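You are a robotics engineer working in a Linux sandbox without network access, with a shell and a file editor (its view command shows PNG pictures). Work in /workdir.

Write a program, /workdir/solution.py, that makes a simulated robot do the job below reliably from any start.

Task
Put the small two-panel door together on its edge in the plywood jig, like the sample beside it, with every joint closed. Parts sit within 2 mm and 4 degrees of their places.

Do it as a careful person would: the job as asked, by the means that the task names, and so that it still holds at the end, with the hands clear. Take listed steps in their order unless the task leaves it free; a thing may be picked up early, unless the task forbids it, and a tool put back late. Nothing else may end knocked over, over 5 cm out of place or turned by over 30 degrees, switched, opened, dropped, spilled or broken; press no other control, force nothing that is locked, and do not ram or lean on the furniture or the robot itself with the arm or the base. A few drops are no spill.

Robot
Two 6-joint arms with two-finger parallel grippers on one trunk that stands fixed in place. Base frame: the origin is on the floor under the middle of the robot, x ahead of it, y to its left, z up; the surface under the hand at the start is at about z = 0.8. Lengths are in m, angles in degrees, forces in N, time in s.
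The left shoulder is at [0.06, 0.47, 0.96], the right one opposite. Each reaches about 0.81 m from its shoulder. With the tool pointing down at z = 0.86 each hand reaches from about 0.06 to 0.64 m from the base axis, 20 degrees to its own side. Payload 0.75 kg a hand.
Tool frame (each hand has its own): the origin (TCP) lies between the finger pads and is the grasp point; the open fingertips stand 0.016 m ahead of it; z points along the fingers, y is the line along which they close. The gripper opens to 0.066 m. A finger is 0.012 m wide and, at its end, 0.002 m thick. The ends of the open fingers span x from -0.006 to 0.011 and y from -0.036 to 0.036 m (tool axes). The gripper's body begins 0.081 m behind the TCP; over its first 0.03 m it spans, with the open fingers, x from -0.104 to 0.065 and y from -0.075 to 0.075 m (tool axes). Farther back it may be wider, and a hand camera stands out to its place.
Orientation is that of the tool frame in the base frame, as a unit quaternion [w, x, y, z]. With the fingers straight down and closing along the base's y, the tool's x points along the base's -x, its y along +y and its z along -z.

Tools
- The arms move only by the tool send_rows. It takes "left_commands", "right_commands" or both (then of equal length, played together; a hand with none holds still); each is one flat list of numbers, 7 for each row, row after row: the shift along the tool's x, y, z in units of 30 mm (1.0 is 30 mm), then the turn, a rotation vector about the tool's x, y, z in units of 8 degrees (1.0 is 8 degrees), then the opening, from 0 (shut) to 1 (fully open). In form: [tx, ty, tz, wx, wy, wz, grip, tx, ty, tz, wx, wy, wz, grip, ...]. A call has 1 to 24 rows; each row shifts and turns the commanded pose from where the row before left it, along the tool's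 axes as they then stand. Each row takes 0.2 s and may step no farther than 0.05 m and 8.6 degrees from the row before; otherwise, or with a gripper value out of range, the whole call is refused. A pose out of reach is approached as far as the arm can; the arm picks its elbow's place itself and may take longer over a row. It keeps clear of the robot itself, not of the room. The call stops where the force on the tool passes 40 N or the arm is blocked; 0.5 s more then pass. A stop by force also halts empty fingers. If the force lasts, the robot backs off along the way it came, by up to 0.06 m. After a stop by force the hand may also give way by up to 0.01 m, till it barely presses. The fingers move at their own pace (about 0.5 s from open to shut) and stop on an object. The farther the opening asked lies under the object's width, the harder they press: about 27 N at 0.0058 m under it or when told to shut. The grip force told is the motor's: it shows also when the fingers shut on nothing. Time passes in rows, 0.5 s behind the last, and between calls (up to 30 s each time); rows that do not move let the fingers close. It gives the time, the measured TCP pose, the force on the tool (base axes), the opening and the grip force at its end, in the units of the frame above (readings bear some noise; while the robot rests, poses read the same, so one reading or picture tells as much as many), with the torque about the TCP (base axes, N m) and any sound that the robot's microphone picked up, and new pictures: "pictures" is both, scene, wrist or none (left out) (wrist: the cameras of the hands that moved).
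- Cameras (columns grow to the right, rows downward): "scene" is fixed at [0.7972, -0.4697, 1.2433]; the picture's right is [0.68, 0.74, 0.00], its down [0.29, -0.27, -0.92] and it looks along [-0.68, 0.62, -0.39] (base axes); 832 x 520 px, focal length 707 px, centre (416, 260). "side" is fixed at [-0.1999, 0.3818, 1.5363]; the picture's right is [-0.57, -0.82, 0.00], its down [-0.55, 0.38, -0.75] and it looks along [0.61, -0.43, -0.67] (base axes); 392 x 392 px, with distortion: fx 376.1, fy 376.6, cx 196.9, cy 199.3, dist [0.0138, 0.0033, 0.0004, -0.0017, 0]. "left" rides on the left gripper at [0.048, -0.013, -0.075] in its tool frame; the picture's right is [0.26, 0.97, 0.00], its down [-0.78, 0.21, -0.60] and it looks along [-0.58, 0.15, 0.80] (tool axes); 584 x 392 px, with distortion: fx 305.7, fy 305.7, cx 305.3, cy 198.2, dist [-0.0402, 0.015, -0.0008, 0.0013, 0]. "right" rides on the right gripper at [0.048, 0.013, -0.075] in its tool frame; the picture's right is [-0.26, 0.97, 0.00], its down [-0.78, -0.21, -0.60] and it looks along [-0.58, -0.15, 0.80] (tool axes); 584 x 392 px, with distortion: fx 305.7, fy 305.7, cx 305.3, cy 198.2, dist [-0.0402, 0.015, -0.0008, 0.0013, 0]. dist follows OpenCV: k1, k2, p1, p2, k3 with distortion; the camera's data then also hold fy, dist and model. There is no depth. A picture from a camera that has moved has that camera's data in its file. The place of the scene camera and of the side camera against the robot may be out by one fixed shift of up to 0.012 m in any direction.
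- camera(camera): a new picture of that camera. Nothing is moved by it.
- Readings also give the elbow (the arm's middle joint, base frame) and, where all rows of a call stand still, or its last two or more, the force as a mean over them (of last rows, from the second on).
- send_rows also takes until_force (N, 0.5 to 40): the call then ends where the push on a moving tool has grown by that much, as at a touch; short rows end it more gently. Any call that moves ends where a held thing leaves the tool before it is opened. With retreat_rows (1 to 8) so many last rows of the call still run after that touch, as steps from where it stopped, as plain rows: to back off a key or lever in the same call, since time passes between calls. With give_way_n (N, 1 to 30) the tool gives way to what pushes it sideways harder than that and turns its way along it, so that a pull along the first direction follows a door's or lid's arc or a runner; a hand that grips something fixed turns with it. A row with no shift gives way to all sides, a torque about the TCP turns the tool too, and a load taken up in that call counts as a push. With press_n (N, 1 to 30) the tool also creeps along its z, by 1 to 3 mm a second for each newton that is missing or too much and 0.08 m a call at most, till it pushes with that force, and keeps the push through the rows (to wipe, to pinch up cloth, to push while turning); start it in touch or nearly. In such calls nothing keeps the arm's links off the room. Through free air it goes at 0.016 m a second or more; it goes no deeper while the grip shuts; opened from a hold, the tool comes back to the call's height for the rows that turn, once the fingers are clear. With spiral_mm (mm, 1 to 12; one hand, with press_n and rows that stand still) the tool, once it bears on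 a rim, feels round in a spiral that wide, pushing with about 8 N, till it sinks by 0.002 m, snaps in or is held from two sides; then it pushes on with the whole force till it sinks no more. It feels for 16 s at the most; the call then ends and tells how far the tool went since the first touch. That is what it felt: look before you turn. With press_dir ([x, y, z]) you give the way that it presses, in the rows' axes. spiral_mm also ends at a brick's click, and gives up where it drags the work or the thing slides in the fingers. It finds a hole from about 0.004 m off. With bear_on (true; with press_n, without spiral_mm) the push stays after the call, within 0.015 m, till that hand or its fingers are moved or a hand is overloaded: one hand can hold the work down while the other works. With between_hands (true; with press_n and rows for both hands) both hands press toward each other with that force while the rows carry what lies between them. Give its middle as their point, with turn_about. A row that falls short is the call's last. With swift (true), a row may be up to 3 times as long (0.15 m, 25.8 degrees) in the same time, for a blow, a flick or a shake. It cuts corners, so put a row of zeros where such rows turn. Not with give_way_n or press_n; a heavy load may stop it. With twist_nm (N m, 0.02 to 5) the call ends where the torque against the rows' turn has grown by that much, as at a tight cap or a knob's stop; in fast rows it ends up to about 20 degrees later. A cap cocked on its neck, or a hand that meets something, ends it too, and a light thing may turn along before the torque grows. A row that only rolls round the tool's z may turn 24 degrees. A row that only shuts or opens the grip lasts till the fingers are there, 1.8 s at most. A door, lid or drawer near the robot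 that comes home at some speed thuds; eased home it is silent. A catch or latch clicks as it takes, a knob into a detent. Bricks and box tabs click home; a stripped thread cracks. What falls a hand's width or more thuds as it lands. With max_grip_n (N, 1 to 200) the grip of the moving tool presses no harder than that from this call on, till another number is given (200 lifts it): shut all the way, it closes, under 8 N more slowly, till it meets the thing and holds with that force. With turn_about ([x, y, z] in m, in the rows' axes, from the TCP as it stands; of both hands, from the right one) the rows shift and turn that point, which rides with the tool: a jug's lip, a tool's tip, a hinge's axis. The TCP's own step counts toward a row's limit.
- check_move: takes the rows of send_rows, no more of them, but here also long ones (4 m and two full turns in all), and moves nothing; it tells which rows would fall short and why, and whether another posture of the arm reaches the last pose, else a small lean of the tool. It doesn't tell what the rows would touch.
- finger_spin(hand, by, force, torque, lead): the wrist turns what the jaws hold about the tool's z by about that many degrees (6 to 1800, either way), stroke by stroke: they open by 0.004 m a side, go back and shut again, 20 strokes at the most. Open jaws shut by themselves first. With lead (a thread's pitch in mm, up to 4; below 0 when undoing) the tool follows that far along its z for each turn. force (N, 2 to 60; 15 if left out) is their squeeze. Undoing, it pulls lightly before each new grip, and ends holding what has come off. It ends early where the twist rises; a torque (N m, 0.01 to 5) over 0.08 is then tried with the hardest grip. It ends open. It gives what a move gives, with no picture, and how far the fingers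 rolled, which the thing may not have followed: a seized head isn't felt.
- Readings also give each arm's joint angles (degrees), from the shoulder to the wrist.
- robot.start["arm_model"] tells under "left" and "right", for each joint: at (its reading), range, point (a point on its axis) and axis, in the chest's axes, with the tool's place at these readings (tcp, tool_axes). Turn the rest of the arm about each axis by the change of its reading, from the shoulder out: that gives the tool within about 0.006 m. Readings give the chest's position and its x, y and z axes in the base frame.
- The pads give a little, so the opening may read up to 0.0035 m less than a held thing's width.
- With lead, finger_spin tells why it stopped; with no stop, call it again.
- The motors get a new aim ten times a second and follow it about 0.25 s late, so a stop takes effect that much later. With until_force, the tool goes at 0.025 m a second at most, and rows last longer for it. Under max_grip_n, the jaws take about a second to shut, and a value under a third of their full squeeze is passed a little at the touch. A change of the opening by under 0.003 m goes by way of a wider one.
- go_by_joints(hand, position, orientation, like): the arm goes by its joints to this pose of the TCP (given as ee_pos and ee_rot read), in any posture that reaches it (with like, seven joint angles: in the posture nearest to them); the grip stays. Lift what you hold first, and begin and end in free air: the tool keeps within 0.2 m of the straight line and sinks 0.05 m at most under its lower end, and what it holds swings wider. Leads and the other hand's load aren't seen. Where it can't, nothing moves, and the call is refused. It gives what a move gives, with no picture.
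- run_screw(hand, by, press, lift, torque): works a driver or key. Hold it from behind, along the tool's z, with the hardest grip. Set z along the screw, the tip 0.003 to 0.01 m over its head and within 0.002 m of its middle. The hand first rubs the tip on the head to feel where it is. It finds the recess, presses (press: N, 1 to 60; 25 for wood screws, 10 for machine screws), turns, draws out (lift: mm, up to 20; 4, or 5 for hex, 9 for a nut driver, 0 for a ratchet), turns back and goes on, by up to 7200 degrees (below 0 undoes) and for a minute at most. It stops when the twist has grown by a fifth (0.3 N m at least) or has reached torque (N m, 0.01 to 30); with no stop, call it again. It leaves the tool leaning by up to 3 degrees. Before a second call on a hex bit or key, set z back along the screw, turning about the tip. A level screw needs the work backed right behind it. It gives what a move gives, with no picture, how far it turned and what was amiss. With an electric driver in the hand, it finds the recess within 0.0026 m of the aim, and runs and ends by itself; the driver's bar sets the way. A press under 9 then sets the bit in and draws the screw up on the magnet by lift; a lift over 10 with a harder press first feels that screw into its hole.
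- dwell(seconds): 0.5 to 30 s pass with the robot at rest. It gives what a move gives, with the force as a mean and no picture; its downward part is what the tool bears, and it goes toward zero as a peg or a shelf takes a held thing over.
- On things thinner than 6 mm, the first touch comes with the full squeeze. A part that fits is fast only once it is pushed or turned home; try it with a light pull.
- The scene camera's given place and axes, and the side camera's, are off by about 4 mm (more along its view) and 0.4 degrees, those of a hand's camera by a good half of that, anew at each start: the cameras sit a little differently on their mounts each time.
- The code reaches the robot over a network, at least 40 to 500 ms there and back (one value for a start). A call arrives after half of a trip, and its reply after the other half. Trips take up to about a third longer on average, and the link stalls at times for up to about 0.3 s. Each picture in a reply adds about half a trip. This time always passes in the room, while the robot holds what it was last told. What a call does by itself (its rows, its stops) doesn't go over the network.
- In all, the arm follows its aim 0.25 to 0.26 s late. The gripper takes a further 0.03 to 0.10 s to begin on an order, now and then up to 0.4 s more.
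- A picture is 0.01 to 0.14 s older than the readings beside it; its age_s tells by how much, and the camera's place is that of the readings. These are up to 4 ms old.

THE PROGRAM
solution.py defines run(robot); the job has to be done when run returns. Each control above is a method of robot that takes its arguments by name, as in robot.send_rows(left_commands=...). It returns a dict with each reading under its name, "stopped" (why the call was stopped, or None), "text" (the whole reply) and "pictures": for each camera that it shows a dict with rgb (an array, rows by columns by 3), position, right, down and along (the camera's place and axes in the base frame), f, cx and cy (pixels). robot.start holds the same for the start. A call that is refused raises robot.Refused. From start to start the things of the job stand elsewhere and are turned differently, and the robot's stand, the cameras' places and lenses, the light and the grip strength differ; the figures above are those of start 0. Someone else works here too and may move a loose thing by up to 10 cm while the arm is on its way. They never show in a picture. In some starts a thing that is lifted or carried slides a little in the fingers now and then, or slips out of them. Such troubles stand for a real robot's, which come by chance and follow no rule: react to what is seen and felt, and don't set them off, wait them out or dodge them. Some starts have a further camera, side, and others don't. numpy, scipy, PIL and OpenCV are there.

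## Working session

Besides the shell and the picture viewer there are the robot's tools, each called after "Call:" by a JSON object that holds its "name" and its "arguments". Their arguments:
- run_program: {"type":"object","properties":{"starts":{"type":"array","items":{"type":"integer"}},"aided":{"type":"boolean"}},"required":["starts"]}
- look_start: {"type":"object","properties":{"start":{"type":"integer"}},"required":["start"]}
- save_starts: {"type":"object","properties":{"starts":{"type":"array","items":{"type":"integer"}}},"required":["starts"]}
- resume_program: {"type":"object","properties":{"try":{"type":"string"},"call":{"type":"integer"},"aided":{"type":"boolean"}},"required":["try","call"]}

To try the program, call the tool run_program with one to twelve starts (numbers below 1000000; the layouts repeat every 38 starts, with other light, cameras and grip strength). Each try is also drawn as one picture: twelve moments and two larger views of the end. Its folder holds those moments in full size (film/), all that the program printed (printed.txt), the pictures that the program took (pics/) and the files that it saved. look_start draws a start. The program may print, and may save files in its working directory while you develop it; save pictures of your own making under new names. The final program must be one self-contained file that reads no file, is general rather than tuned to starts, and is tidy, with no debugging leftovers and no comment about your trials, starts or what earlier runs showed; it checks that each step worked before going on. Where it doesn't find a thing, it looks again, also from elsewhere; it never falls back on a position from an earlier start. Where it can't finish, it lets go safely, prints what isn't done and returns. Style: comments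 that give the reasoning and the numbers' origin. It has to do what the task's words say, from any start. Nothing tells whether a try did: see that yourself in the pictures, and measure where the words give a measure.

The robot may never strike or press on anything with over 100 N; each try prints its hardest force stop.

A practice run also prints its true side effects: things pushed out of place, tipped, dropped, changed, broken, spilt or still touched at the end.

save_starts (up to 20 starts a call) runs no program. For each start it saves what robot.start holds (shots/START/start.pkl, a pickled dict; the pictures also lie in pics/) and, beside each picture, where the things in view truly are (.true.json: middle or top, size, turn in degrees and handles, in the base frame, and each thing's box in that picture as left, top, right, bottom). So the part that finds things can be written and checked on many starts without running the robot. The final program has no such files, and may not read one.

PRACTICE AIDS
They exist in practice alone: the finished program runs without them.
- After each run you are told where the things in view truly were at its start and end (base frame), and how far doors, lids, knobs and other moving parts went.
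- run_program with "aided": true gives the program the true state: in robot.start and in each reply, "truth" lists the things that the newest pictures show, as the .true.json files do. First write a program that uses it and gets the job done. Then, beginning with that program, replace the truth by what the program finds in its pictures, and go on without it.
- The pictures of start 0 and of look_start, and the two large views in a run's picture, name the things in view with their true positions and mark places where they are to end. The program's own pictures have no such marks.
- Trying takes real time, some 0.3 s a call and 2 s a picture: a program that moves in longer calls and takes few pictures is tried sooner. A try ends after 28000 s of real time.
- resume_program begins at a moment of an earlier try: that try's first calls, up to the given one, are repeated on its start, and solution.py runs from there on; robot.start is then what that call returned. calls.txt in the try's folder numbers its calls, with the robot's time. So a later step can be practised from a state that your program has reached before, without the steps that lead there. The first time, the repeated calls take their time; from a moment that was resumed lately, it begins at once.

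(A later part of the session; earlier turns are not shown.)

```bash
cd /workdir; cat src/p1_geometry.py src/p2_body.py src/p3_belief.py
```

```text
import collections
import contextlib
import functools
import itertools

import cv2
import numpy as np
from scipy.spatial.transform import Rotation

MM = 0.001
DEG = np.pi / 180
BENCH = 0.8
EX, EY, EZ = np.eye(3)


class Setback(Exception):
    """A step did not work out; the job looks at things afresh and tries again."""


# --------------------------------------------------------------------------------------
# Poses (4 x 4 matrices; most helpers also take stacks of them)
# --------------------------------------------------------------------------------------

def unit(v):
    return v / np.maximum(np.linalg.norm(v, axis=-1, keepdims=True), 1e-12)


def skew(v):
    return np.cross(np.eye(3), np.asarray(v, float)[..., None, :])


def rot(vector):
    angle = np.linalg.norm(vector, axis=-1)[..., None, None]
    k = skew(unit(np.asarray(vector, float)))
    return np.eye(3) + np.sin(angle) * k + (1 - np.cos(angle)) * (k @ k)


def pose(R=np.eye(3), p=(0, 0, 0)):
    T = np.zeros(np.broadcast_shapes(np.shape(R)[:-2], np.shape(p)[:-1]) + (4, 4))
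    T[..., :3, :3], T[..., :3, 3], T[..., 3, 3] = R, p, 1
    return T


def inverse(T):
    back = np.swapaxes(T[..., :3, :3], -1, -2)
    return pose(back, -(back @ T[..., :3, 3:])[..., 0])


def apply(T, points):
    return points @ np.swapaxes(T[..., :3, :3], -1, -2) + T[..., None, :3, 3]


def moved(T, shift):
    return pose(T[..., :3, :3], T[..., :3, 3] + shift)


def backed(T, length):
    return moved(T, -length * T[..., :3, 2])


def nudge(T, step):
    """Shifts T by step[:3] and turns it about its own origin by step[3:]."""
    return pose(rot(step[..., 3:]) @ T[..., :3, :3], T[..., :3, 3] + step[..., :3])


def step_to(T, goal):
    """The step that nudges T onto goal."""
    turn = Rotation.from_matrix(goal[:3, :3] @ T[:3, :3].T).as_rotvec()
    return np.r_[goal[:3, 3] - T[:3, 3], turn]


def lever(arm):
    """How a point at `arm` from a frame's origin shifts with that frame's step (3 x 6)."""
    return np.concatenate([np.broadcast_to(np.eye(3), np.shape(arm) + (3,)), -skew(arm)], -1)


def spread(mm, degrees):
    return np.r_[np.ones(3) * mm * MM, np.ones(3) * degrees * DEG]


def box(x, y, z):
    """Low and high corner in metres from three sizes (centred) or ranges in millimetres."""
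    return np.array([(-v / 2, v / 2) if np.isscalar(v) else v for v in (x, y, z)], float).T * MM


def skin(boxes, pitch):
    """Points on the faces of boxes, at most `pitch` apart."""
    points = []
    for low, high in boxes:
        axes = [np.linspace(a, b, int(np.ceil((b - a) / pitch)) + 1) for a, b in zip(low, high)]
        grid = np.stack(np.meshgrid(*axes), -1).reshape(-1, 3)
        points.append(grid[((grid == low) | (grid == high)).any(1)])
    return np.concatenate(points)


def distance(points, solids, cap=50 * MM):
    """Signed distance of points to the nearest of solids (pairs of boxes and pose), up to cap."""
    flat = np.float32(points).reshape(-1, 3).T.copy()
    nearest = np.full(flat.shape[1], cap, np.float32)
    for boxes, T in solids:
        low, high = boxes[:, 0].min(0), boxes[:, 1].max(0)
        middle, reach = T[:3, :3] @ (high + low) / 2 + T[:3, 3], np.abs(T[:3, :3]) @ (high - low) / 2
        k = np.flatnonzero((np.abs(flat - np.float32(middle)[:, None])
                            < np.float32(reach + cap)[:, None]).all(0))
        local = np.float32(T[:3, :3].T) @ (flat[:, k] - np.float32(T[:3, 3:]))
        for low, high in np.float32(boxes) if len(k) else ():
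            out = np.maximum(low[:, None] - local, local - high[:, None])
            gap = np.sqrt((np.maximum(out, 0) ** 2).sum(0)) + np.minimum(out.max(0), 0)
            nearest[k] = np.minimum(nearest[k], gap)
    return nearest.reshape(np.shape(points)[:-1])


def grown(solids, margin):
    return [(boxes + [[-margin], [margin]], T) for boxes, T in solids]


def cast(eye, rays, solids):
    """For rays eye + t * ray: the t at which each first meets a solid, and which one."""
    depth, which = np.full(len(rays), np.inf), np.full(len(rays), -1)

    def entry(origin, slope, low, high):
        a, b = (low - origin)[:, None] * slope, (high - origin)[:, None] * slope
        near, far = np.minimum(a, b).max(0), np.maximum(a, b).min(0)
        return np.where((near < far) & (near > 0), near, np.inf)

    for n, (boxes, T) in enumerate(solids):
        origin, slope = (eye - T[:3, 3]) @ T[:3, :3], 1 / (T[:3, :3].T @ rays.T + 1e-12)
        low, high = boxes[:, 0].min(0), boxes[:, 1].max(0)
        within = ((low < origin) & (origin < high)).all()
        k = np.flatnonzero(within | (entry(origin, slope, low, high) < depth))
        if len(k):
            t = np.min([entry(origin, slope[:, k], *b) for b in boxes], 0)
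            nearer = t < depth[k]
            depth[k[nearer]], which[k[nearer]] = t[nearer], n
    return depth, which


def in_sight(eye, X, solids):
    return (cast(eye, X.reshape(-1, 3) - eye, solids)[0] > 1).reshape(X.shape[:-1])


# --------------------------------------------------------------------------------------
# The shapes of the parts and fixtures
# --------------------------------------------------------------------------------------

class Shape:
    """Boxes minus holes, with sample points every 1.5 mm along all outer edges.

    Rounded edges show `ease` mm inside the sharp ones.
    """

    def __init__(self, wood, solids, holes=(), ease=0.0):
        self.wood, self.ease, self.bulk = wood, ease * MM, np.array(solids)
        # The share of its edges that a true fit finds at the least; those of walnut are faint.
        self.least = 0.55 if wood == "walnut" else 0.7
        self.half = np.abs(self.bulk).max((0, 1))
        self.skin = skin(solids, 12 * MM)
        self.corners = skin(solids, 1.0)
        self.core = skin(self.bulk + [[2 * MM], [-2 * MM]], 30 * MM)
        cuts = [np.unique(np.round([b[:, k] for b in [*solids, *holes]], 7)) for k in range(3)]
        cells = np.stack(np.meshgrid(*[(c[1:] + c[:-1]) / 2 for c in cuts], indexing="ij"), -1)
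        full = np.zeros(cells.shape[:3], bool)
        for group, value in ((solids, True), (holes, False)):
            for low, high in group:
                full[((cells > low) & (cells < high)).all(-1)] = value
        self.boxes = np.array(list(self._merge(cuts, full)))
        rows = np.array(list(self._edges(cuts, full)))
        points, self.along, self.face_a, self.face_b = np.split(rows[:, :12], 4, 1)
        self.points = points - self.ease * (self.face_a + self.face_b)
        self.edge, self.rank = rows[:, 12:14].T.astype(int)
        self.to_corner = rows[:, 14]
        # A few points on every edge, for trying many poses at once.
        count = np.bincount(self.edge)[self.edge]
        few = (self.rank % 16 == 8) | ((self.rank == 0) & (count >= 8) & (count <= 18))
        self.frame = self.points[few], self.along[few], (self.face_a[few], self.face_b[few])

    @staticmethod
    def _merge(cuts, full):
        """Covers the full cells with few boxes, each grown as far as it goes."""
        todo = full.copy()
        while todo.any():
            low = np.argwhere(todo)[0]
            high = low + 1
            for k, (end, way) in itertools.product(range(3), ((high, 1), (low, -1))):
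                while low[k] >= 0 and high[k] <= full.shape[k] \
                        and full[tuple(map(slice, low, high))].all():
                    end[k] += way
                end[k] -= way
            todo[tuple(map(slice, low, high))] = False
            yield [[cuts[k][end[k]] for k in range(3)] for end in (low, high)]

    @staticmethod
    def _edges(cuts, full):
        """An outer edge runs where just one of the four cells round a grid line is full."""
        axes, padded, number = np.eye(3), np.pad(full, 1), 0
        for k, a, b in ((0, 1, 2), (1, 2, 0), (2, 0, 1)):
            for i, j, c in itertools.product(range(len(cuts[a])), range(len(cuts[b])), range(4)):
                four = padded.transpose(a, b, k)[i:i + 2, j:j + 2].reshape(4, -1)
                ends = np.flatnonzero(np.diff(np.int8(four[c] & (four.sum(0) == 1))))
                for start, stop in cuts[k][ends].reshape(-1, 2):
                    count, number = int((stop - start) / (1.5 * MM)), number + 1
                    for n in range(count):
                        s = (stop - start) * (n + 0.5) / count
                        point = axes[a] * cuts[a][i] + axes[b] * cuts[b][j] + axes[k] * (start + s)
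                        yield [*point, *axes[k], *axes[a] * (1 - 2 * (c // 2)),
                               *axes[b] * (1 - 2 * (c % 2)), number, n - count // 2,
                               min(s, stop - start - s)]


# Sizes in mm, measured from the hand cameras' pictures to about 0.2 mm. Every part's axes
# are those it has in the door: x along the stiles, y through the door, z up. The grooves
# are 6.4 wide for tenons and panel tongues of about 5.3, which leaves half a millimetre a side.
GROOVE = 6.4
STILE = Shape("maple", [box(260, 18, 35)],
              [box(244.4, GROOVE, (9.3, 17.5))]
              + [box(x, GROOVE, (-2.5, 17.5)) for x in ((-122.2, -102.8), 18.6, (102.8, 122.2))])
END_RAIL = Shape("maple", [box(35, 18, 100), box(18.4, 5.2, 138)],
                 [box((9.2, 17.5), GROOVE, 100)], ease=0.35)
CROSS_RAIL = Shape("maple", [box(34, 18, 100), box(17.6, 5.2, 138)],
                   [box(x, GROOVE, 100) for x in ((8.8, 17), (-17, -8.8))], ease=0.35)
PANEL = Shape("walnut", [box(93, 5.3, 115), box(68.5, 13, 90.5)], ease=0.3)
JIG = Shape("ply", [box(296, 67.4, (0, 27.6))], [box(261.6, 20, (12, 27.6))], ease=0.15)
PANEL_RACK = Shape("ply", [box(125, 100, (0, 35.8))],
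                   [box(96.3, y, (4, 35.8)) for y in ((-35.2, -20.8), (20.8, 35.2))], ease=0.15)
RAIL_RACK = Shape("ply", [box(170, 60, (0, 23.8))],
                  [box((x - 3.8, x + 3.8), 21, (4, 23.8)) for x in (-58, 0, 58)], ease=0.15)
SAMPLE = Shape("maple", [box(260, 18, (12, 182))],
               [box(x, y, (47, 147)) for x in ((-95, -17), (17, 95)) for y in ((-9, -3), (3, 9))],
               ease=0.1)
# Until it is seen where their grooves are, parts are fitted without them.
STILE_BLANK = Shape("maple", STILE.bulk)
RAIL_BLANK = Shape("maple", (END_RAIL.bulk + CROSS_RAIL.bulk) / 2, ease=0.35)

# The turns that leave a cube, and those that leave a part, looking the same.
CUBE = Rotation.create_group("O").as_matrix()
HALF_TURNS = pose(rot(np.pi * np.eye(4, 3, -1)))
SYMMETRIES = {STILE: HALF_TURNS[[0, 3]], END_RAIL: HALF_TURNS[:2], CROSS_RAIL: HALF_TURNS, PANEL: HALF_TURNS}


def trace(*words):
    pass


# --------------------------------------------------------------------------------------
# The arm's kinematics and outline
# --------------------------------------------------------------------------------------

# From robot.start["arm_model"]: upper arm (with its crank), forearm, wrist centre to TCP.
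# Both arms are described with the right one's joint signs, from the shoulder.
UPPER, CRANK, FOREARM, HAND = 0.30585, 11.227 * DEG, 0.3, 0.2
TOOL_AT_ZERO = rot(90 * DEG * EY)
# Joint ranges less a margin; the elbow stays bent and the wrist off its singular straight.
JOINT_RANGE = np.array([[-165, -90, 26, -165, 14, -168], [165, 66, 168, 165, 121, 168]]) * DEG


def links(q):
    """Elbow, wrist centre, tool pose and joint axes for joint angles q (..., 6)."""
    def turn(axis, angle):
        return rot(angle[..., None] * axis)

    waist = turn(EZ, q[..., 0])
    elbow = (waist @ turn(EY, q[..., 1] + CRANK))[..., 2] * UPPER
    forearm = waist @ turn(EY, q[..., 1] + q[..., 2] - 90 * DEG)
    wrist = elbow + forearm[..., 0] * FOREARM
    hand = forearm @ turn(EX, q[..., 3]) @ turn(EY, q[..., 4])
    tool = pose(hand @ turn(EX, q[..., 5]) @ TOOL_AT_ZERO, wrist + hand[..., 0] * HAND)
    axes = [waist[..., 2], waist[..., 1], waist[..., 1], forearm[..., 0], hand[..., 1], hand[..., 0]]
    return elbow, wrist, tool, axes


def forward(q):
    return links(q)[2]


def jacobian(q):
    elbow, wrist, tool, axes = links(q)
    arms = tool[:3, 3] - np.array([0 * elbow, 0 * elbow, elbow, wrist, wrist, wrist])
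    return np.c_[np.cross(axes, arms), axes].T


def joints_for(T):
    """Joint angles for tool poses; beyond its reach the arm comes out straight."""
    wrist = T[..., :3, 3] - T[..., :3, 2] * HAND
    waist, out = np.arctan2(wrist[..., 1], wrist[..., 0]), np.hypot(wrist[..., 0], wrist[..., 1])
    cosine = ((wrist * wrist).sum(-1) - UPPER ** 2 - FOREARM ** 2) / (2 * UPPER * FOREARM)
    bend = np.arccos(np.clip(cosine, -1, 1))
    lean = np.arctan2(out, wrist[..., 2]) \
        - np.arctan2(FOREARM * np.sin(bend), UPPER + FOREARM * np.cos(bend))
    forearm = rot(waist[..., None] * EZ) @ rot((lean + bend - 90 * DEG)[..., None] * EY)
    M = np.swapaxes(forearm, -1, -2) @ T[..., :3, :3] @ TOOL_AT_ZERO.T
    return np.stack([waist, lean - CRANK, bend + CRANK, np.arctan2(M[..., 1, 0], -M[..., 2, 0]),
                     np.arccos(np.clip(M[..., 0, 0], -1, 1)),
                     np.arctan2(M[..., 0, 1], M[..., 0, 2])], -1)


def leeway(q):
    """How far the joint nearest to the end of its range is from it."""
    return np.minimum(q - JOINT_RANGE[0], JOINT_RANGE[1] - q).min(-1)


OPEN = 66 * MM
# The gripper's outline in tool axes (mm), from the task's figures and side-on pictures of it.
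# A finger's cross-sections: z, x from and to, and y from and to beyond half the opening.
FINGER = np.array([[16, -3, 8, 0, 2.5], [11, -5, 10, 0.4, 4.5], [5, -7, 12, 0.9, 7],
                   [-3, -10, 15, 1.5, 10], [-13, -14, 18, 2.3, 14], [-27, -20, 24, 3.4, 20],
                   [-44, -28, 30, 4.8, 26], [-58, -24, 24, 6, 27], [-75, -21, 21, 6, 27]]) * MM
# The fingers' rail, the motor, the housing on -x, the hand camera on +x and the wrist.
HOUSING = np.array([box((-37, 21), 152, (-98, -74)), box((-39, 20), 64, (-145, -98)),
                    box((-113, -39), 54, (-138, -92)), box((21, 65), 50, (-94, -70)),
                    box(60, 60, (-200, -145))])
HOUSING_SKIN = skin(HOUSING, 26 * MM)
LINK_RADIUS = 42 * MM


def finger_points(gap):
    return np.array([(x, side * (gap / 2 + y), z) for z, x0, x1, y0, y1 in FINGER
                     for x in (x0, (x0 + x1) / 2, x1) for y in (y0, y1) for side in (1, -1)])


def gripper_points(gap):
    return np.r_[finger_points(gap), HOUSING_SKIN]


def gripper_boxes(gap):
    boxes = list(HOUSING)
    for (a, b), side in itertools.product(zip(FINGER, FINGER[1:]), (1, -1)):
        _, x0, x1, y0, y1 = (a + b) / 2
        inner, outer = side * (gap / 2 + y0), side * (gap / 2 + y1)
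        boxes.append([[x0, min(inner, outer), b[0]], [x1, max(inner, outer), a[0]]])
    return np.array(boxes)


# --------------------------------------------------------------------------------------
# What is known: one Kalman filter over the poses of arms, cameras and things
# --------------------------------------------------------------------------------------

class Belief:
    """Frames, and the joint covariance P of their errors (six entries each)."""
< truncated lines 339-389 >
...ent is None else self.parent.T[:3, :3]
        carry = np.r_[lever(at - self.T[:3, 3]), np.eye(6)[3:]]
        J[:, self.span] = carry @ np.kron(np.eye(2), axes) @ self.own_jacobian()
        return J

    def attach(self, parent):
        """From now on the frame rides with `parent`, or with None it stays where it is."""
        T, P = self.T, self.belief.P
        J, origin = self.jacobian(T[:3, 3]), np.eye(4)
        if parent is not None:
            J, origin = J - parent.jacobian(T[:3, 3]), parent.T
        change = np.eye(len(P))
        change[self.span] = np.kron(np.eye(2), origin[:3, :3].T) @ J
        self.belief.P = change @ P @ change.T
        self.local, self.parent = inverse(origin) @ T, parent


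class Joints(Frame):
    """The tool's pose at the joint readings q; its six errors are the joints' zero offsets."""

    offsets = q = np.zeros(6)

    def correct(self, step):
        self.offsets = self.offsets + step
        self.local = forward(self.q + self.offsets)

    def own_jacobian(self):
        return jacobian(self.q + self.offsets)


class Thing(Frame):
    """A fixture or a part. A `snug` part stands in a slot.

    By the odds of its `grooves` a part is taken to be of a `kind`. That is also the `shape`
    that is fitted to pictures once it is certain; until then its `blank` is.
    """

    def __init__(self, belief, name, shape, T, sigma):
        super().__init__(belief, T, sigma)
        self.name, self.shape, self.kind, self.blank = name, shape, shape, shape
        self.snug, self.grooves = False, np.zeros(2)

    @property
    def solid(self):
        return self.shape.boxes, self.T


# --------------------------------------------------------------------------------------
# Pictures, and the fit of known shapes to their edges
# --------------------------------------------------------------------------------------

BINS = 12


def camera_pose(picture):
    u, _, v = np.linalg.svd(np.array([picture[k] for k in ("right", "down", "along")], float).T)
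    return pose(u @ v, picture["position"])


class View:
    """One picture with its edges, its wood colours and where the robot hides the view."""

    def __init__(self, picture, camera, robot_solids):
        self.camera = camera
        self.focal = np.array([picture["f"], picture.get("fy", picture["f"])])
        self.centre = np.array([picture["cx"], picture["cy"]]) - 0.5
        self.dist = np.array(picture.get("dist", np.zeros(5)), float)
        rgb = cv2.GaussianBlur(np.float32(picture["rgb"]), (0, 0), 0.7)
        self.size = np.array(rgb.shape[1::-1])
        self.image = rgb @ np.float32([[1 / 3, 1, -0.5], [1 / 3, 0, 1], [1 / 3, -1, -0.5]])

        # Warmth is log(red / blue) over that of the pale bench: about 0.45 on plywood and
        # 0.6 to 1.3 on maple, whatever the brightness. The casts differ by up to 0.15.
        self.light = rgb.max(-1)
        warmth = np.log((rgb[..., 0] + 2) / (rgb[..., 2] + 2))
        pale = (self.light > 100) & (warmth < 0.25)
        tint, self.bench_light = [np.median(v[pale]) if pale.sum() > 2000 else usual
                                  for v, usual in ((warmth, 0.07), (self.light, 170))]
        self.warmth = warmth - tint

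        # The robot is black; so is its table, hence only black within its outline counts.
        black = np.uint8((self.light < 100) & (self.light - rgb.min(-1) < 8 + 0.25 * self.light))
        black = cv2.dilate(cv2.morphologyEx(black, cv2.MORPH_OPEN, np.ones((3, 3))), np.ones((9, 9)))
        grid = np.stack(np.meshgrid(*[np.arange(4, n + 4, 8) for n in self.size]), -1)
        outline = cast(self.T[:3, 3], self.rays(grid), robot_solids)[1] >= 0
        outline = cv2.dilate(np.uint8(outline.reshape(grid.shape[:2])), np.ones((5, 5)))
        self.hidden = black * np.kron(outline, np.ones((8, 8)))[:len(rgb), :self.size[0]] > 0
        self.hidden = np.pad(self.hidden[4:-4, 4:-4], 4, constant_values=True)

    @property
    def T(self):
        return self.camera.T

    def to_edge(self):
        """For each of BINS directions, how many eighths of a pixel off such an edge runs."""
        level = cv2.GaussianBlur(self.image[..., 0], (0, 0), 1.5)[..., None] + 25
        gx, gy = (cv2.Sobel(self.image, cv2.CV_32F, *k, scale=250) / level for k in ((1, 0), (0, 1)))
        a, b, c = (gx * gx).sum(-1), (gy * gy).sum(-1), (gx * gy).sum(-1)
        angle, size = np.arctan2(2 * c, a - b) / 2, np.sqrt((a + b) / 2 + np.hypot((a - b) / 2, c))
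        edges = cv2.Canny(np.int16(size * np.cos(angle)), np.int16(size * np.sin(angle)), 50, 100,
                          L2gradient=True) * ~self.hidden > 0
        return np.stack([cv2.convertScaleAbs(np.minimum(32, cv2.distanceTransform(
            np.uint8(~edges | (np.cos(2 * (angle - k * np.pi / BINS)) < np.cos(30 * DEG))),
            cv2.DIST_L2, 3)), alpha=8) for k in range(BINS)])

    def colour_odds(self, wood):
        """For each pixel, the log odds that it shows this wood. Maple is warmer than plywood."""
        if wood == "maple":
            odds = (self.warmth - 0.62) * 8
        else:
            odds = np.minimum((self.warmth - 0.2) * 8, (0.6 * self.bench_light - self.light) / 15)
        return cv2.dilate(np.clip(odds, -2, 0.5), np.ones((3, 3)))

    def nearness(self, u, bins, blur):
        """Whether the places u can be seen, and from 0 to 1 how near to such edges they are."""
        seen, index = self.pixel(u)
        return seen, np.exp(-0.5 * (np.arange(256) / (8 * blur)) ** 2)[self.to_edge[(bins, *index)]]

    def project(self, X):
        T = self.T
        local = T[:3, :3].T @ X.reshape(-1, 3).T - (T[:3, 3] @ T[:3, :3])[:, None]
        x, y = np.clip(local[:2] / np.maximum(local[2], MM), -1.6, 1.6)
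        (k1, k2, p1, p2), r = self.dist[:4], x * x + y * y
        scale = 1 + (k1 + k2 * r) * r + 2 * p2 * x + 2 * p1 * y
        return np.stack([(x * scale + p2 * r) * self.focal[0] + self.centre[0],
                         (y * scale + p1 * r) * self.focal[1] + self.centre[1]], -1).reshape(X.shape[:-1] + (2,))

    def slope(self, X):
        """How the pixels of the points X change with them (2 x 3 each)."""
        steps = self.project(X[..., None, :] + np.eye(4, 3) * 1e-6)
        return np.swapaxes(steps[..., :3, :] - steps[..., 3:, :], -1, -2) / 1e-6

    def rays(self, pixels):
        x = cv2.undistortPoints(((pixels - self.centre) / self.focal).reshape(-1, 1, 2),
                                np.eye(3), self.dist)[:, 0]
        return np.c_[x, np.ones(len(x))] @ self.T[:3, :3].T

    def pixel(self, u):
        """Whether the places u can be seen, and their index into the picture."""
        index = tuple(np.clip(u[..., k] + 0.5, 0, self.size[k] - 1).astype(int) for k in (1, 0))
        return ~self.hidden[index], index

    def sees(self, X, solids):
        """Which of the points X are in the picture and hidden by neither solids nor robot."""
        eye = self.T[:3, 3]
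        return self.pixel(self.project(X))[0] & ((X - eye) @ self.T[:3, 2] > 0.03) & in_sight(eye, X, solids)

    def outline(self, shape, T, solids, pitch, whole=False):
        """Points about `pitch` pixels apart on the shape's edges that no solid hides.

        Gives their numbers, places, pixels and the edges' normals in the picture.
        """
        camera, R = self.T, T[:3, :3]
        eye, X = camera[:3, 3], apply(T, shape.points)
        facing = unit((eye - X) @ R)
        k = np.flatnonzero((np.maximum((shape.face_a * facing).sum(1), (shape.face_b * facing).sum(1)) > 0.02)
                           & ((X - eye) @ camera[:3, 2] > 0.03))
        u = self.project(X[k])
        along = self.project(X[k] + shape.along[k] @ R.T * MM) - u
        scale = np.linalg.norm(along, axis=1) + 1e-9
        keep = (shape.rank[k] % np.maximum(1, np.round(pitch / (1.5 * scale))) == 0) \
            & (shape.to_corner[k] / MM * scale > 2) & (whole | ((u > -30) & (u < self.size + 30)).all(1))
        k, u, along = k[keep], u[keep], along[keep]
        proud = X[k] + (shape.face_a + shape.face_b)[k] @ R.T * (shape.ease + 0.2 * MM)
        keep = cast(eye, proud - eye, solids)[0] > 1
        return k[keep], X[k[keep]], u[keep], unit(along[keep])[:, ::-1] * [1, -1]

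    def edges_near(self, u, normal, window):
        """Along each normal, the offset of the likeliest edge and its contrast."""
        s = np.arange(-window - 2, window + 2.1, 0.5)
        line = u[:, None] + s[:, None] * normal[:, None]
        profile = sum(cv2.remap(self.image, np.float32(line + (normal[:, ::-1] * [a, -a])[:, None]),
                                None, cv2.INTER_LINEAR, borderMode=cv2.BORDER_REPLICATE)
                      for a in (-1.2, 0, 1.2)) / 3
        change = np.linalg.norm(profile[:, 3:] - profile[:, :-3], axis=-1) / 1.5
        a, b, c, s = change[:, :-2], change[:, 1:-1], change[:, 2:], s[1:-4] + 0.75
        contrast = b / ((profile[:, 4:-1, 0] + profile[:, 1:-4, 0]) / 2 + 25)
        contrast *= (b >= a) & (b > c) & (contrast > 0.025)
        best = np.arange(len(u)), (np.minimum(contrast, 0.12) * np.exp(-0.85 * (s / window) ** 2)).argmax(1)
        return s[best[1]] + 0.25 * ((a - c) / np.minimum(a - 2 * b + c, -1e-6))[best], contrast[best]


def direction_bin(normal):
    return np.round(np.arctan2(normal[..., 1], normal[..., 0]) / np.pi * BINS).astype(int) % BINS


def against(view, thing):
    """How the belief's entries move the thing against the view's camera (6 x entries)."""
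    at = thing.T[:3, 3]
    return thing.jacobian(at) - view.camera.jacobian(at)


def search(frame, pairs, solids, rng):
    """Tries poses all over the frame's uncertainty; gives the correction that fits best.

    A cross-entropy search on the distance to like-running edges. It is left out where
    the outlines are known to a pixel or so, which `fit` takes in by itself.
    """
    P = frame.belief.P
    G = frame.jacobian(frame.T[:3, 3])
    modes = np.linalg.solve(np.linalg.cholesky(G @ P @ G.T + 1e-12 * np.eye(6)), G @ P).T
    groups = []
    for view, thing in pairs:
        k, X, u, normal = view.outline(thing.shape, thing.T, solids, 5)
        # A long edge counts little more than a short one, which alone fixes the way along it.
        edge = thing.shape.edge[k]
        keep = rng.random(len(k)) < 1.3 / np.sqrt(np.bincount(edge)[edge])
        X, u, normal = X[keep], u[keep], normal[keep]
        J = view.slope(X) @ lever(X - thing.T[:3, 3]) @ (against(view, thing) @ modes)
        groups.append((view, u, direction_bin(normal), J))
    shifts = np.concatenate([np.linalg.norm(group[3], axis=(1, 2)) for group in groups])
    if len(shifts) < 15 or np.percentile(shifts, 80) < 1.5:
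        return np.zeros(len(P))
    every = len(shifts) // 400 + 1
    tries = rng.normal(size=(1500, 6))
    for blur in np.geomspace(np.clip(np.median(shifts) / 2, 2, 6), 1.2, 9):
        score = -0.5 * (tries ** 2).sum(1)
        for view, u, bins, J in groups:
            seen, near = view.nearness(u[::every] + np.tensordot(tries, J[::every], (1, 2)), bins[::every], blur)
            score += np.where(seen, near, 0.35).sum(1)
        best = tries[np.argsort(-score)[:40]]
        scatter = rng.multivariate_normal(np.zeros(6), 0.4 * np.cov(best.T) + 1e-5 * np.eye(6), 480)
        tries = np.r_[best, np.tile(best, (12, 1)) + scatter]
    return modes @ best[0]


def measure(view, thing, solids, window):
    """Edge offsets in pixels, their weights, and how they change with the thing's step."""
    k, X, u, normal = view.outline(thing.shape, thing.T, solids, 5)
    edge, apart = thing.shape.edge[k], u[:, None] - u
    # Two edges that nearly coincide in the picture blur into one, and tell nothing.
    twin = (np.abs((apart * normal[:, None]).sum(-1)) < 3) & ((apart ** 2).sum(-1) < 30) \
        & (np.abs(normal @ normal.T) > 0.9) & (edge[:, None] != edge)
    keep, eye = view.pixel(u)[0], view.T[:3, 3]
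    if keep.any() and thing.shape.wood == "walnut":
        # Inner edges of dark wood are too faint to blur its outline, and too round from nearby.
        outer = np.any([cast(eye, view.rays(u + beside), [thing.solid])[1] < 0 for beside in (normal, -normal)], 0)
        twin &= outer | ~outer[:, None]
        keep &= np.linalg.norm(X - eye, axis=1) > np.where(outer, 0.07, 0.12)
    keep &= ~twin.any(1)
    if not keep.any():
        return None
    X, normal, edge = X[keep], normal[keep], edge[keep]
    offset, contrast = view.edges_near(u[keep], normal, window)
    # A point is good to 0.3 px, but those of one edge share another 0.2 px; edges that lie
    # on the bench are smeared by their shadow.
    length = np.bincount(edge)[edge]
    weight = np.minimum(contrast / 0.08, 1) / (0.09 + 0.04 * length)
    weight[X[:, 2] < BENCH + 2 * MM] *= 0.1
    slope = (normal[:, None] @ view.slope(X) @ lever(X - thing.T[:3, 3]))[:, 0]
    return offset, weight, slope, length ** -0.5


def fit(belief, pairs, solids, start):
    """Updates the belief from the edges of (view, thing) pairs, beginning at `start`.

    An iterated filter step with robust weights. `solids` gives the present occluders.
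    Returns the share of edge points that were found, and how many there were to find.
    """
    x, P = start, belief.P
    belief.correct(x)
    for window in (4, 3, 2):
        occluders = solids()
        seen = [(view, thing, *edges) for view, thing in pairs
                if (edges := measure(view, thing, occluders, window))]
        if not seen:
            belief.correct(-x)
            return 0.0, 0
        G = np.concatenate([against(view, thing) for view, thing, *_ in seen])
        # The shapes are not exact, so no picture tells more than this.
        S = G @ P @ G.T + np.diag(np.tile(spread(0.1, 0.05), len(seen)) ** 2)
        y = now = (G @ x).reshape(-1, 6)
        for cut in np.linspace(window, window / 2, 5):
            A, b = np.zeros_like(S), np.zeros(len(S))
            for n, (_, _, offset, weight, g, _) in enumerate(seen):
                miss = offset - g @ (y[n] - now[n])
                gw = g.T * weight * np.maximum(1 - (miss / cut) ** 2, 0) ** 2
                block = slice(6 * n, 6 * n + 6)
                A[block, block], b[block] = gw @ g, gw @ (offset + g @ now[n])
            gain = np.linalg.inv(np.eye(len(S)) + A @ S)
            y = (S @ gain @ b).reshape(-1, 6)
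        x, before = P @ G.T @ gain @ b, x
        belief.correct(x - before)
    P = P - P @ G.T @ gain @ A @ G @ P
    belief.P = (P + P.T) / 2
    # An edge is found within 0.9 px, or from nearby within the 0.45 mm that its rounding blurs.
    found = np.concatenate([(weight > 0) & (np.abs(offset - g @ (y[n] - now[n]))
                                            < np.maximum(0.9, np.linalg.norm(g[:, :3], axis=1) * 0.45 * MM))
                            for n, (_, _, offset, weight, g, _) in enumerate(seen)])
    return np.average(found, weights=np.concatenate([entry[-1] for entry in seen])), len(found)
```

```bash
cd /workdir; sed -n 1,70p src/p3_belief.py; cat src/p4_arm.py
```

```text
# --------------------------------------------------------------------------------------
# What is known: one Kalman filter over the poses of arms, cameras and things
# --------------------------------------------------------------------------------------

class Belief:
    """Frames, and the joint covariance P of their errors (six entries each)."""

    def __init__(self):
        self.frames, self.P = [], np.zeros((0, 0))

    def correct(self, x):
        for frame, step in zip(self.frames, x.reshape(-1, 6)):
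            frame.correct(step)

    def save(self):
        return self.P.copy(), [dict(vars(frame)) for frame in self.frames]

    def restore(self, saved):
        self.P = saved[0].copy()
        for frame, state in zip(self.frames, saved[1]):
            vars(frame).update(state)


class Frame:
    """An uncertain pose, given in its parent's axes."""

    def __init__(self, belief, local, sigma, parent=None):
        self.belief, self.span = belief, slice(len(belief.P), len(belief.P) + 6)
        belief.frames.append(self)
        belief.P = np.pad(belief.P, (0, 6))
        self.put(local, sigma, parent)

    @property
    def T(self):
        return self.local if self.parent is None else self.parent.T @ self.local

    def put(self, local, sigma, parent=None):
        self.local, self.parent = local, parent
        self.fade(0, sigma)

    def fade(self, keep, sigma):
        """Keeps that share of the frame's error, and adds new ones (six sizes, or a mode a row)."""
        P, modes = self.belief.P, np.diag(sigma) if np.ndim(sigma) == 1 else sigma
        P[self.span] *= keep
        P[:, self.span] *= keep
        P[self.span, self.span] += modes.T @ modes

    def correct(self, step):
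        self.local = nudge(self.local, step)

    def own_jacobian(self):
        return np.eye(6)

    def jacobian(self, at):
        """How the belief's entries shift the point `at`, riding with this frame, and turn it."""
        J = np.zeros((6, len(self.belief.P))) if self.parent is None else self.parent.jacobian(at)
        axes = np.eye(3) if self.parent is None else self.parent.T[:3, :3]
        carry = np.r_[lever(at - self.T[:3, 3]), np.eye(6)[3:]]
        J[:, self.span] = carry @ np.kron(np.eye(2), axes) @ self.own_jacobian()
        return J

    def attach(self, parent):
        """From now on the frame rides with `parent`, or with None it stays where it is."""
        T, P = self.T, self.belief.P
        J, origin = self.jacobian(T[:3, 3]), np.eye(4)
        if parent is not None:
            J, origin = J - parent.jacobian(T[:3, 3]), parent.T
        change = np.eye(len(P))


# --------------------------------------------------------------------------------------
# One arm: where it truly is, and how to get it to a pose in spite of its friction
# --------------------------------------------------------------------------------------

# Fitted to how far the readings trail their commands: each joint's sag in degrees per metre
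# of lever of upper arm, forearm and hand, and its friction with no load on it.
SAG = np.array([[0, 0, 0], [2.8, 1.7, 0.7], [0, 1.1, 0.3], [0, 0, 1.2], [0, 0, 1.1], [0, 0, 0]]) * DEG
FRICTION = np.array([0.22, 0.26, 0.21, 0.17, 0.15, 0.16]) * DEG


def sag(q):
    elbow, wrist, tool, axes = links(q)
    return (np.cross(SAG @ [elbow, wrist - elbow, tool[:3, 3] - wrist], -EZ) * axes).sum(1)


def rows_between(a, b):
    """Joint angles from a to b in rows of at most 48 mm and 8.4 degrees."""
    step = (step_to(forward(a), forward(b)) / spread(48, 8.4)).reshape(2, 3)
    if np.linalg.norm(step, axis=1).max() < 1:
        return [b]
    return rows_between(a, (a + b) / 2) + rows_between((a + b) / 2, b)


class Arm:
    """The readings miss the true pose by offsets of the base, the joints and the camera's mount.

    The filter learns those from the pictures. What then remains (about 0.25 mm and 0.07
    degrees) is the `tool` frame's own error, which is drawn anew as the arm moves on.
    """

    def __init__(self, robot, belief, side):
        self.robot, self.side, start = robot, side, robot.start
        self.signs = np.array([1, 1, 1, 1, 1, 1] if side == "right" else [-1, 1, 1, -1, 1, -1])
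        self.nominal = pose(p=np.add(start["chest position"], start["arm_model"][side]["point"][1]))
        self.base = Frame(belief, self.nominal, np.r_[10 * MM, 6 * MM, 6 * MM, np.full(3, 0.6 * DEG)])
        self.joints = Joints(belief, np.eye(4), np.array([1, 1, 1, 2.5, 2.5, 2]) * DEG, self.base)
        self.tool = Frame(belief, np.eye(4), spread(0, 0), self.joints)
        self.read(start)
        mount = inverse(self.nominal @ forward(self.q)) @ camera_pose(start["pictures"][side])
        self.camera = Frame(belief, mount, spread(4, 0.3), self.tool)
        self.opening = self.opened = self.width = OPEN
        self.load = self.mate = None
        # The commanded pose's error, each joint's bias, and factors on its sag and friction.
        self.trim = np.zeros(24)
        self.doubt = np.diag(np.r_[np.zeros(6), np.full(6, 0.1 * DEG), np.full(12, 0.25)] ** 2)
        self.guess_aim(spread(3, 0.4))

    @property
    def q(self):
        return self.joints.q

    @property
    def T(self):
        return self.tool.T

    def read(self, reply):
        """The joint readings come in steps of 0.1 degrees; the pose reading refines them."""
        q = np.delete(reply[self.side + "_joint angles"], 2) * self.signs * DEG
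        turn = Rotation.from_quat(np.roll(reply[self.side + "_ee_rot"], -1)).as_matrix()
        miss = step_to(self.nominal @ forward(q), pose(turn, reply[self.side + "_ee_pos"]))
        J = jacobian(q)
        q = q + J.T @ np.linalg.solve(J @ J.T + np.diag(spread(0.12, 0.08) / (0.035 * DEG)) ** 2, miss)
        self.gap = reply[self.side + "_finger_gap"]
        if (q != self.q).any():
            keep = 0.85 * np.exp(-np.abs(q - self.q).max() / (30 * DEG))
            self.tool.fade(keep, spread(0.25, 0.07) * np.sqrt(1 - keep ** 2))
            self.tool.local = nudge(np.eye(4), keep * step_to(np.eye(4), self.tool.local))
            self.joints.q = q
            self.joints.correct(0)

    def pose_at(self, q):
        return self.base.T @ forward(q + self.joints.offsets)

    def reading_for(self, T):
        """The joint readings at which the tool truly is at T."""
        return joints_for(inverse(self.base.T) @ T @ inverse(self.tool.local)) - self.joints.offsets

    def solids(self, q=None):
        """The gripper, and the upper arm and forearm as square bars."""
        q = self.q if q is None else q
        solids = [(gripper_boxes(self.gap), self.pose_at(q))]
        elbow, wrist, _, axes = links(q + self.joints.offsets)
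        for a, b in ((0 * elbow, elbow), (elbow, wrist)):
            along, r = unit(b - a), LINK_RADIUS
            bar = np.array([[[-r, -r, -r], [np.linalg.norm(b - a) + r, r, r]]])
            solids.append((bar, self.base.T @ pose(np.c_[along, axes[1], np.cross(along, axes[1])], a)))
        return solids

    def points(self):
        """The outline of the gripper and of what it holds, in tool axes."""
        if self.load is None:
            return gripper_points(min(self.opened, self.opening))
        return np.r_[gripper_points(self.gap), apply(self.load.local, self.load.shape.skin)]

    def clearance(self, Q, points, obstacles):
        """For joint readings Q: how far the forearm and these points of the tool keep off."""
        elbow, wrist, tool, _ = links(Q + self.joints.offsets)
        limb = elbow[..., None, :] + np.linspace(0, 1, 8)[:, None] * (wrist - elbow)[..., None, :]
        return np.minimum(distance(apply(self.base.T @ tool, points), obstacles).min(-1),
                          distance(apply(self.base.T, limb), obstacles, 0.1).min(-1) - LINK_RADIUS)

    def guess_aim(self, sigma):
        """Rows start from the commanded pose, which no reading gives; so it is learnt too."""
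        self.aim, self.anchor = self.q - 0.7 * sag(self.q), forward(self.q)[:3, 3]
        self.trim[:6] = self.doubt[:6] = self.doubt[:, :6] = 0
        self.doubt[:6, :6] = np.diag(sigma ** 2)

    def command(self, q, way=0):
        """The command that brings the joints to q going that way, and how `trim` enters it."""
        load = sag(q)
        drag = way * (FRICTION + 0.55 * np.abs(load))
        rigid = np.linalg.solve(jacobian(q), np.r_[lever(forward(q)[:3, 3] - self.anchor), np.eye(6)[3:]])
        terms = np.c_[rigid, np.eye(6), np.diag(load), np.diag(drag)]
        return q - load + drag + terms @ self.trim, terms

    def send(self, aims, pictures=None):
        """Commands these joint angles. Fingers that are to open wider do so only at the end."""
        path = np.array([row for a, b in zip([self.aim, *aims], aims) for row in rows_between(a, b)])
        openings = np.full(len(path), min(self.opened, self.opening), float)
        openings[-3:] = self.opening
        for k in np.array_split(np.arange(len(path)), (len(path) + 23) // 24):
            T = forward(np.array([self.aim, *path[k]]))
            steps = inverse(T[:-1]) @ T[1:]
            rows = np.c_[steps[:, :3, 3] / (30 * MM),
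                         Rotation.from_matrix(steps[:, :3, :3]).as_rotvec() / (8 * DEG),
                         np.clip(openings[k] / OPEN, 0, 1)]
            options = {"pictures": pictures} if pictures and k[-1] == len(path) - 1 else {}
            try:
                reply = self.robot.send_rows(**{self.side + "_commands": rows.ravel().tolist()}, **options)
            except self.robot.Refused as refusal:
                raise Setback(f"a move of the {self.side} arm was refused ({refusal})") from refusal
            self.read(reply)
            self.mate.read(reply)
            self.aim, self.opened = path[k[-1]], openings[k[-1]]
            if reply["stopped"] or "out of reach" in reply["text"]:
                self.guess_aim(spread(8, 1.5))
                raise Setback(f"the {self.side} arm was stopped ({reply['stopped'] or 'out of reach'})")
        return reply

    def set_fingers(self, opening):
        """Works the fingers, with the arm's command eased to where the arm is."""
        self.opening = opening
        for _ in range(3):
            self.send([self.command(self.q)[0]] * 3)
            if opening == 0 or abs(self.gap - opening) < 3 * MM:
                return
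        raise Setback(f"the fingers of the {self.side} hand are hindered")

    def follow(self, path, pace=30 * MM, free=True, pictures=None):
        """Takes the joints along a path of readings, each command as far ahead as they trail.

        In free air, what the joints miss at the end goes into `trim`. The commands then
        end in the middle of the friction, where the arm stays put instead of creeping.
        """
        path = np.array([self.q, *path])
        fine = np.concatenate([path[:1]] + [np.linspace(a, b, 21)[1:] for a, b in zip(path, path[1:])])
        T = forward(fine)
        steps = [np.linalg.norm(np.diff(T[:, :3, 3], axis=0), axis=1) / pace,
                 np.linalg.norm(np.diff(T[:, :3, :3], axis=0), axis=(1, 2)) / (2 ** 0.5 * 8 * DEG),
                 np.abs(np.diff(fine, axis=0)).max(1) / (10 * DEG)]
        length = np.r_[0, np.cumsum(np.max(steps, 0) + 1e-9)]
        # Rows grow from and shrink to nothing over three rows, so that nothing overshoots.
        count = int(length[-1] + min(2.9, 1 + 2 * length[-1]))
        sizes = np.minimum(3, np.minimum(np.arange(count) + 1, count - np.arange(count)))
        marks = np.cumsum(sizes) / sizes.sum() * length[-1]
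        aims, last, way = [], path[0], np.zeros(6)
        for q in np.transpose([np.interp(marks, length, joint) for joint in fine.T]):
            # A joint that breaks free slips by 0.15 degrees or more, so less isn't asked for.
            going = np.abs(q - last) > 0.1 * DEG
            way, last = np.where(going, np.sign(q - last), way), np.where(going, q, last)
            aim, terms = self.command(q, way)
            aims.append(aim)
        if not free:
            return self.send(aims + [aim], pictures)
        reply = self.send(aims + [aim, aim, self.command(q)[0]], pictures)
        moved_far = np.abs(q - path[0]) > 0.5 * DEG
        self.doubt[6:12, 6:12] += np.diag((0.04 * DEG * moved_far) ** 2)
        noise = np.diag(np.where(moved_far, 0.15 * DEG, np.where(way, 0.3 * DEG, 1)) ** 2)
        gain = self.doubt @ terms.T @ np.linalg.inv(terms @ self.doubt @ terms.T + noise)
        self.trim = self.trim + gain @ np.clip(q - self.q, -2 * DEG, 2 * DEG)
        self.doubt = self.doubt - gain @ terms @ self.doubt
        return reply

    def slide(self, *poses, pace=12 * MM, **options):
        """Goes through these poses along straight lines."""
        shares = np.linspace(0, 1, 7)[1:, None]
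        Q = self.reading_for(np.concatenate([nudge(a, shares * step_to(a, b))
                                             for a, b in zip((self.T, *poses), poses)]))
        if leeway(Q).min() < -6 * DEG or np.abs(np.diff([self.q, *Q], axis=0)).max() > 25 * DEG:
            raise Setback(f"the {self.side} arm cannot go straight there")
        return self.follow(Q, pace, **options)
```

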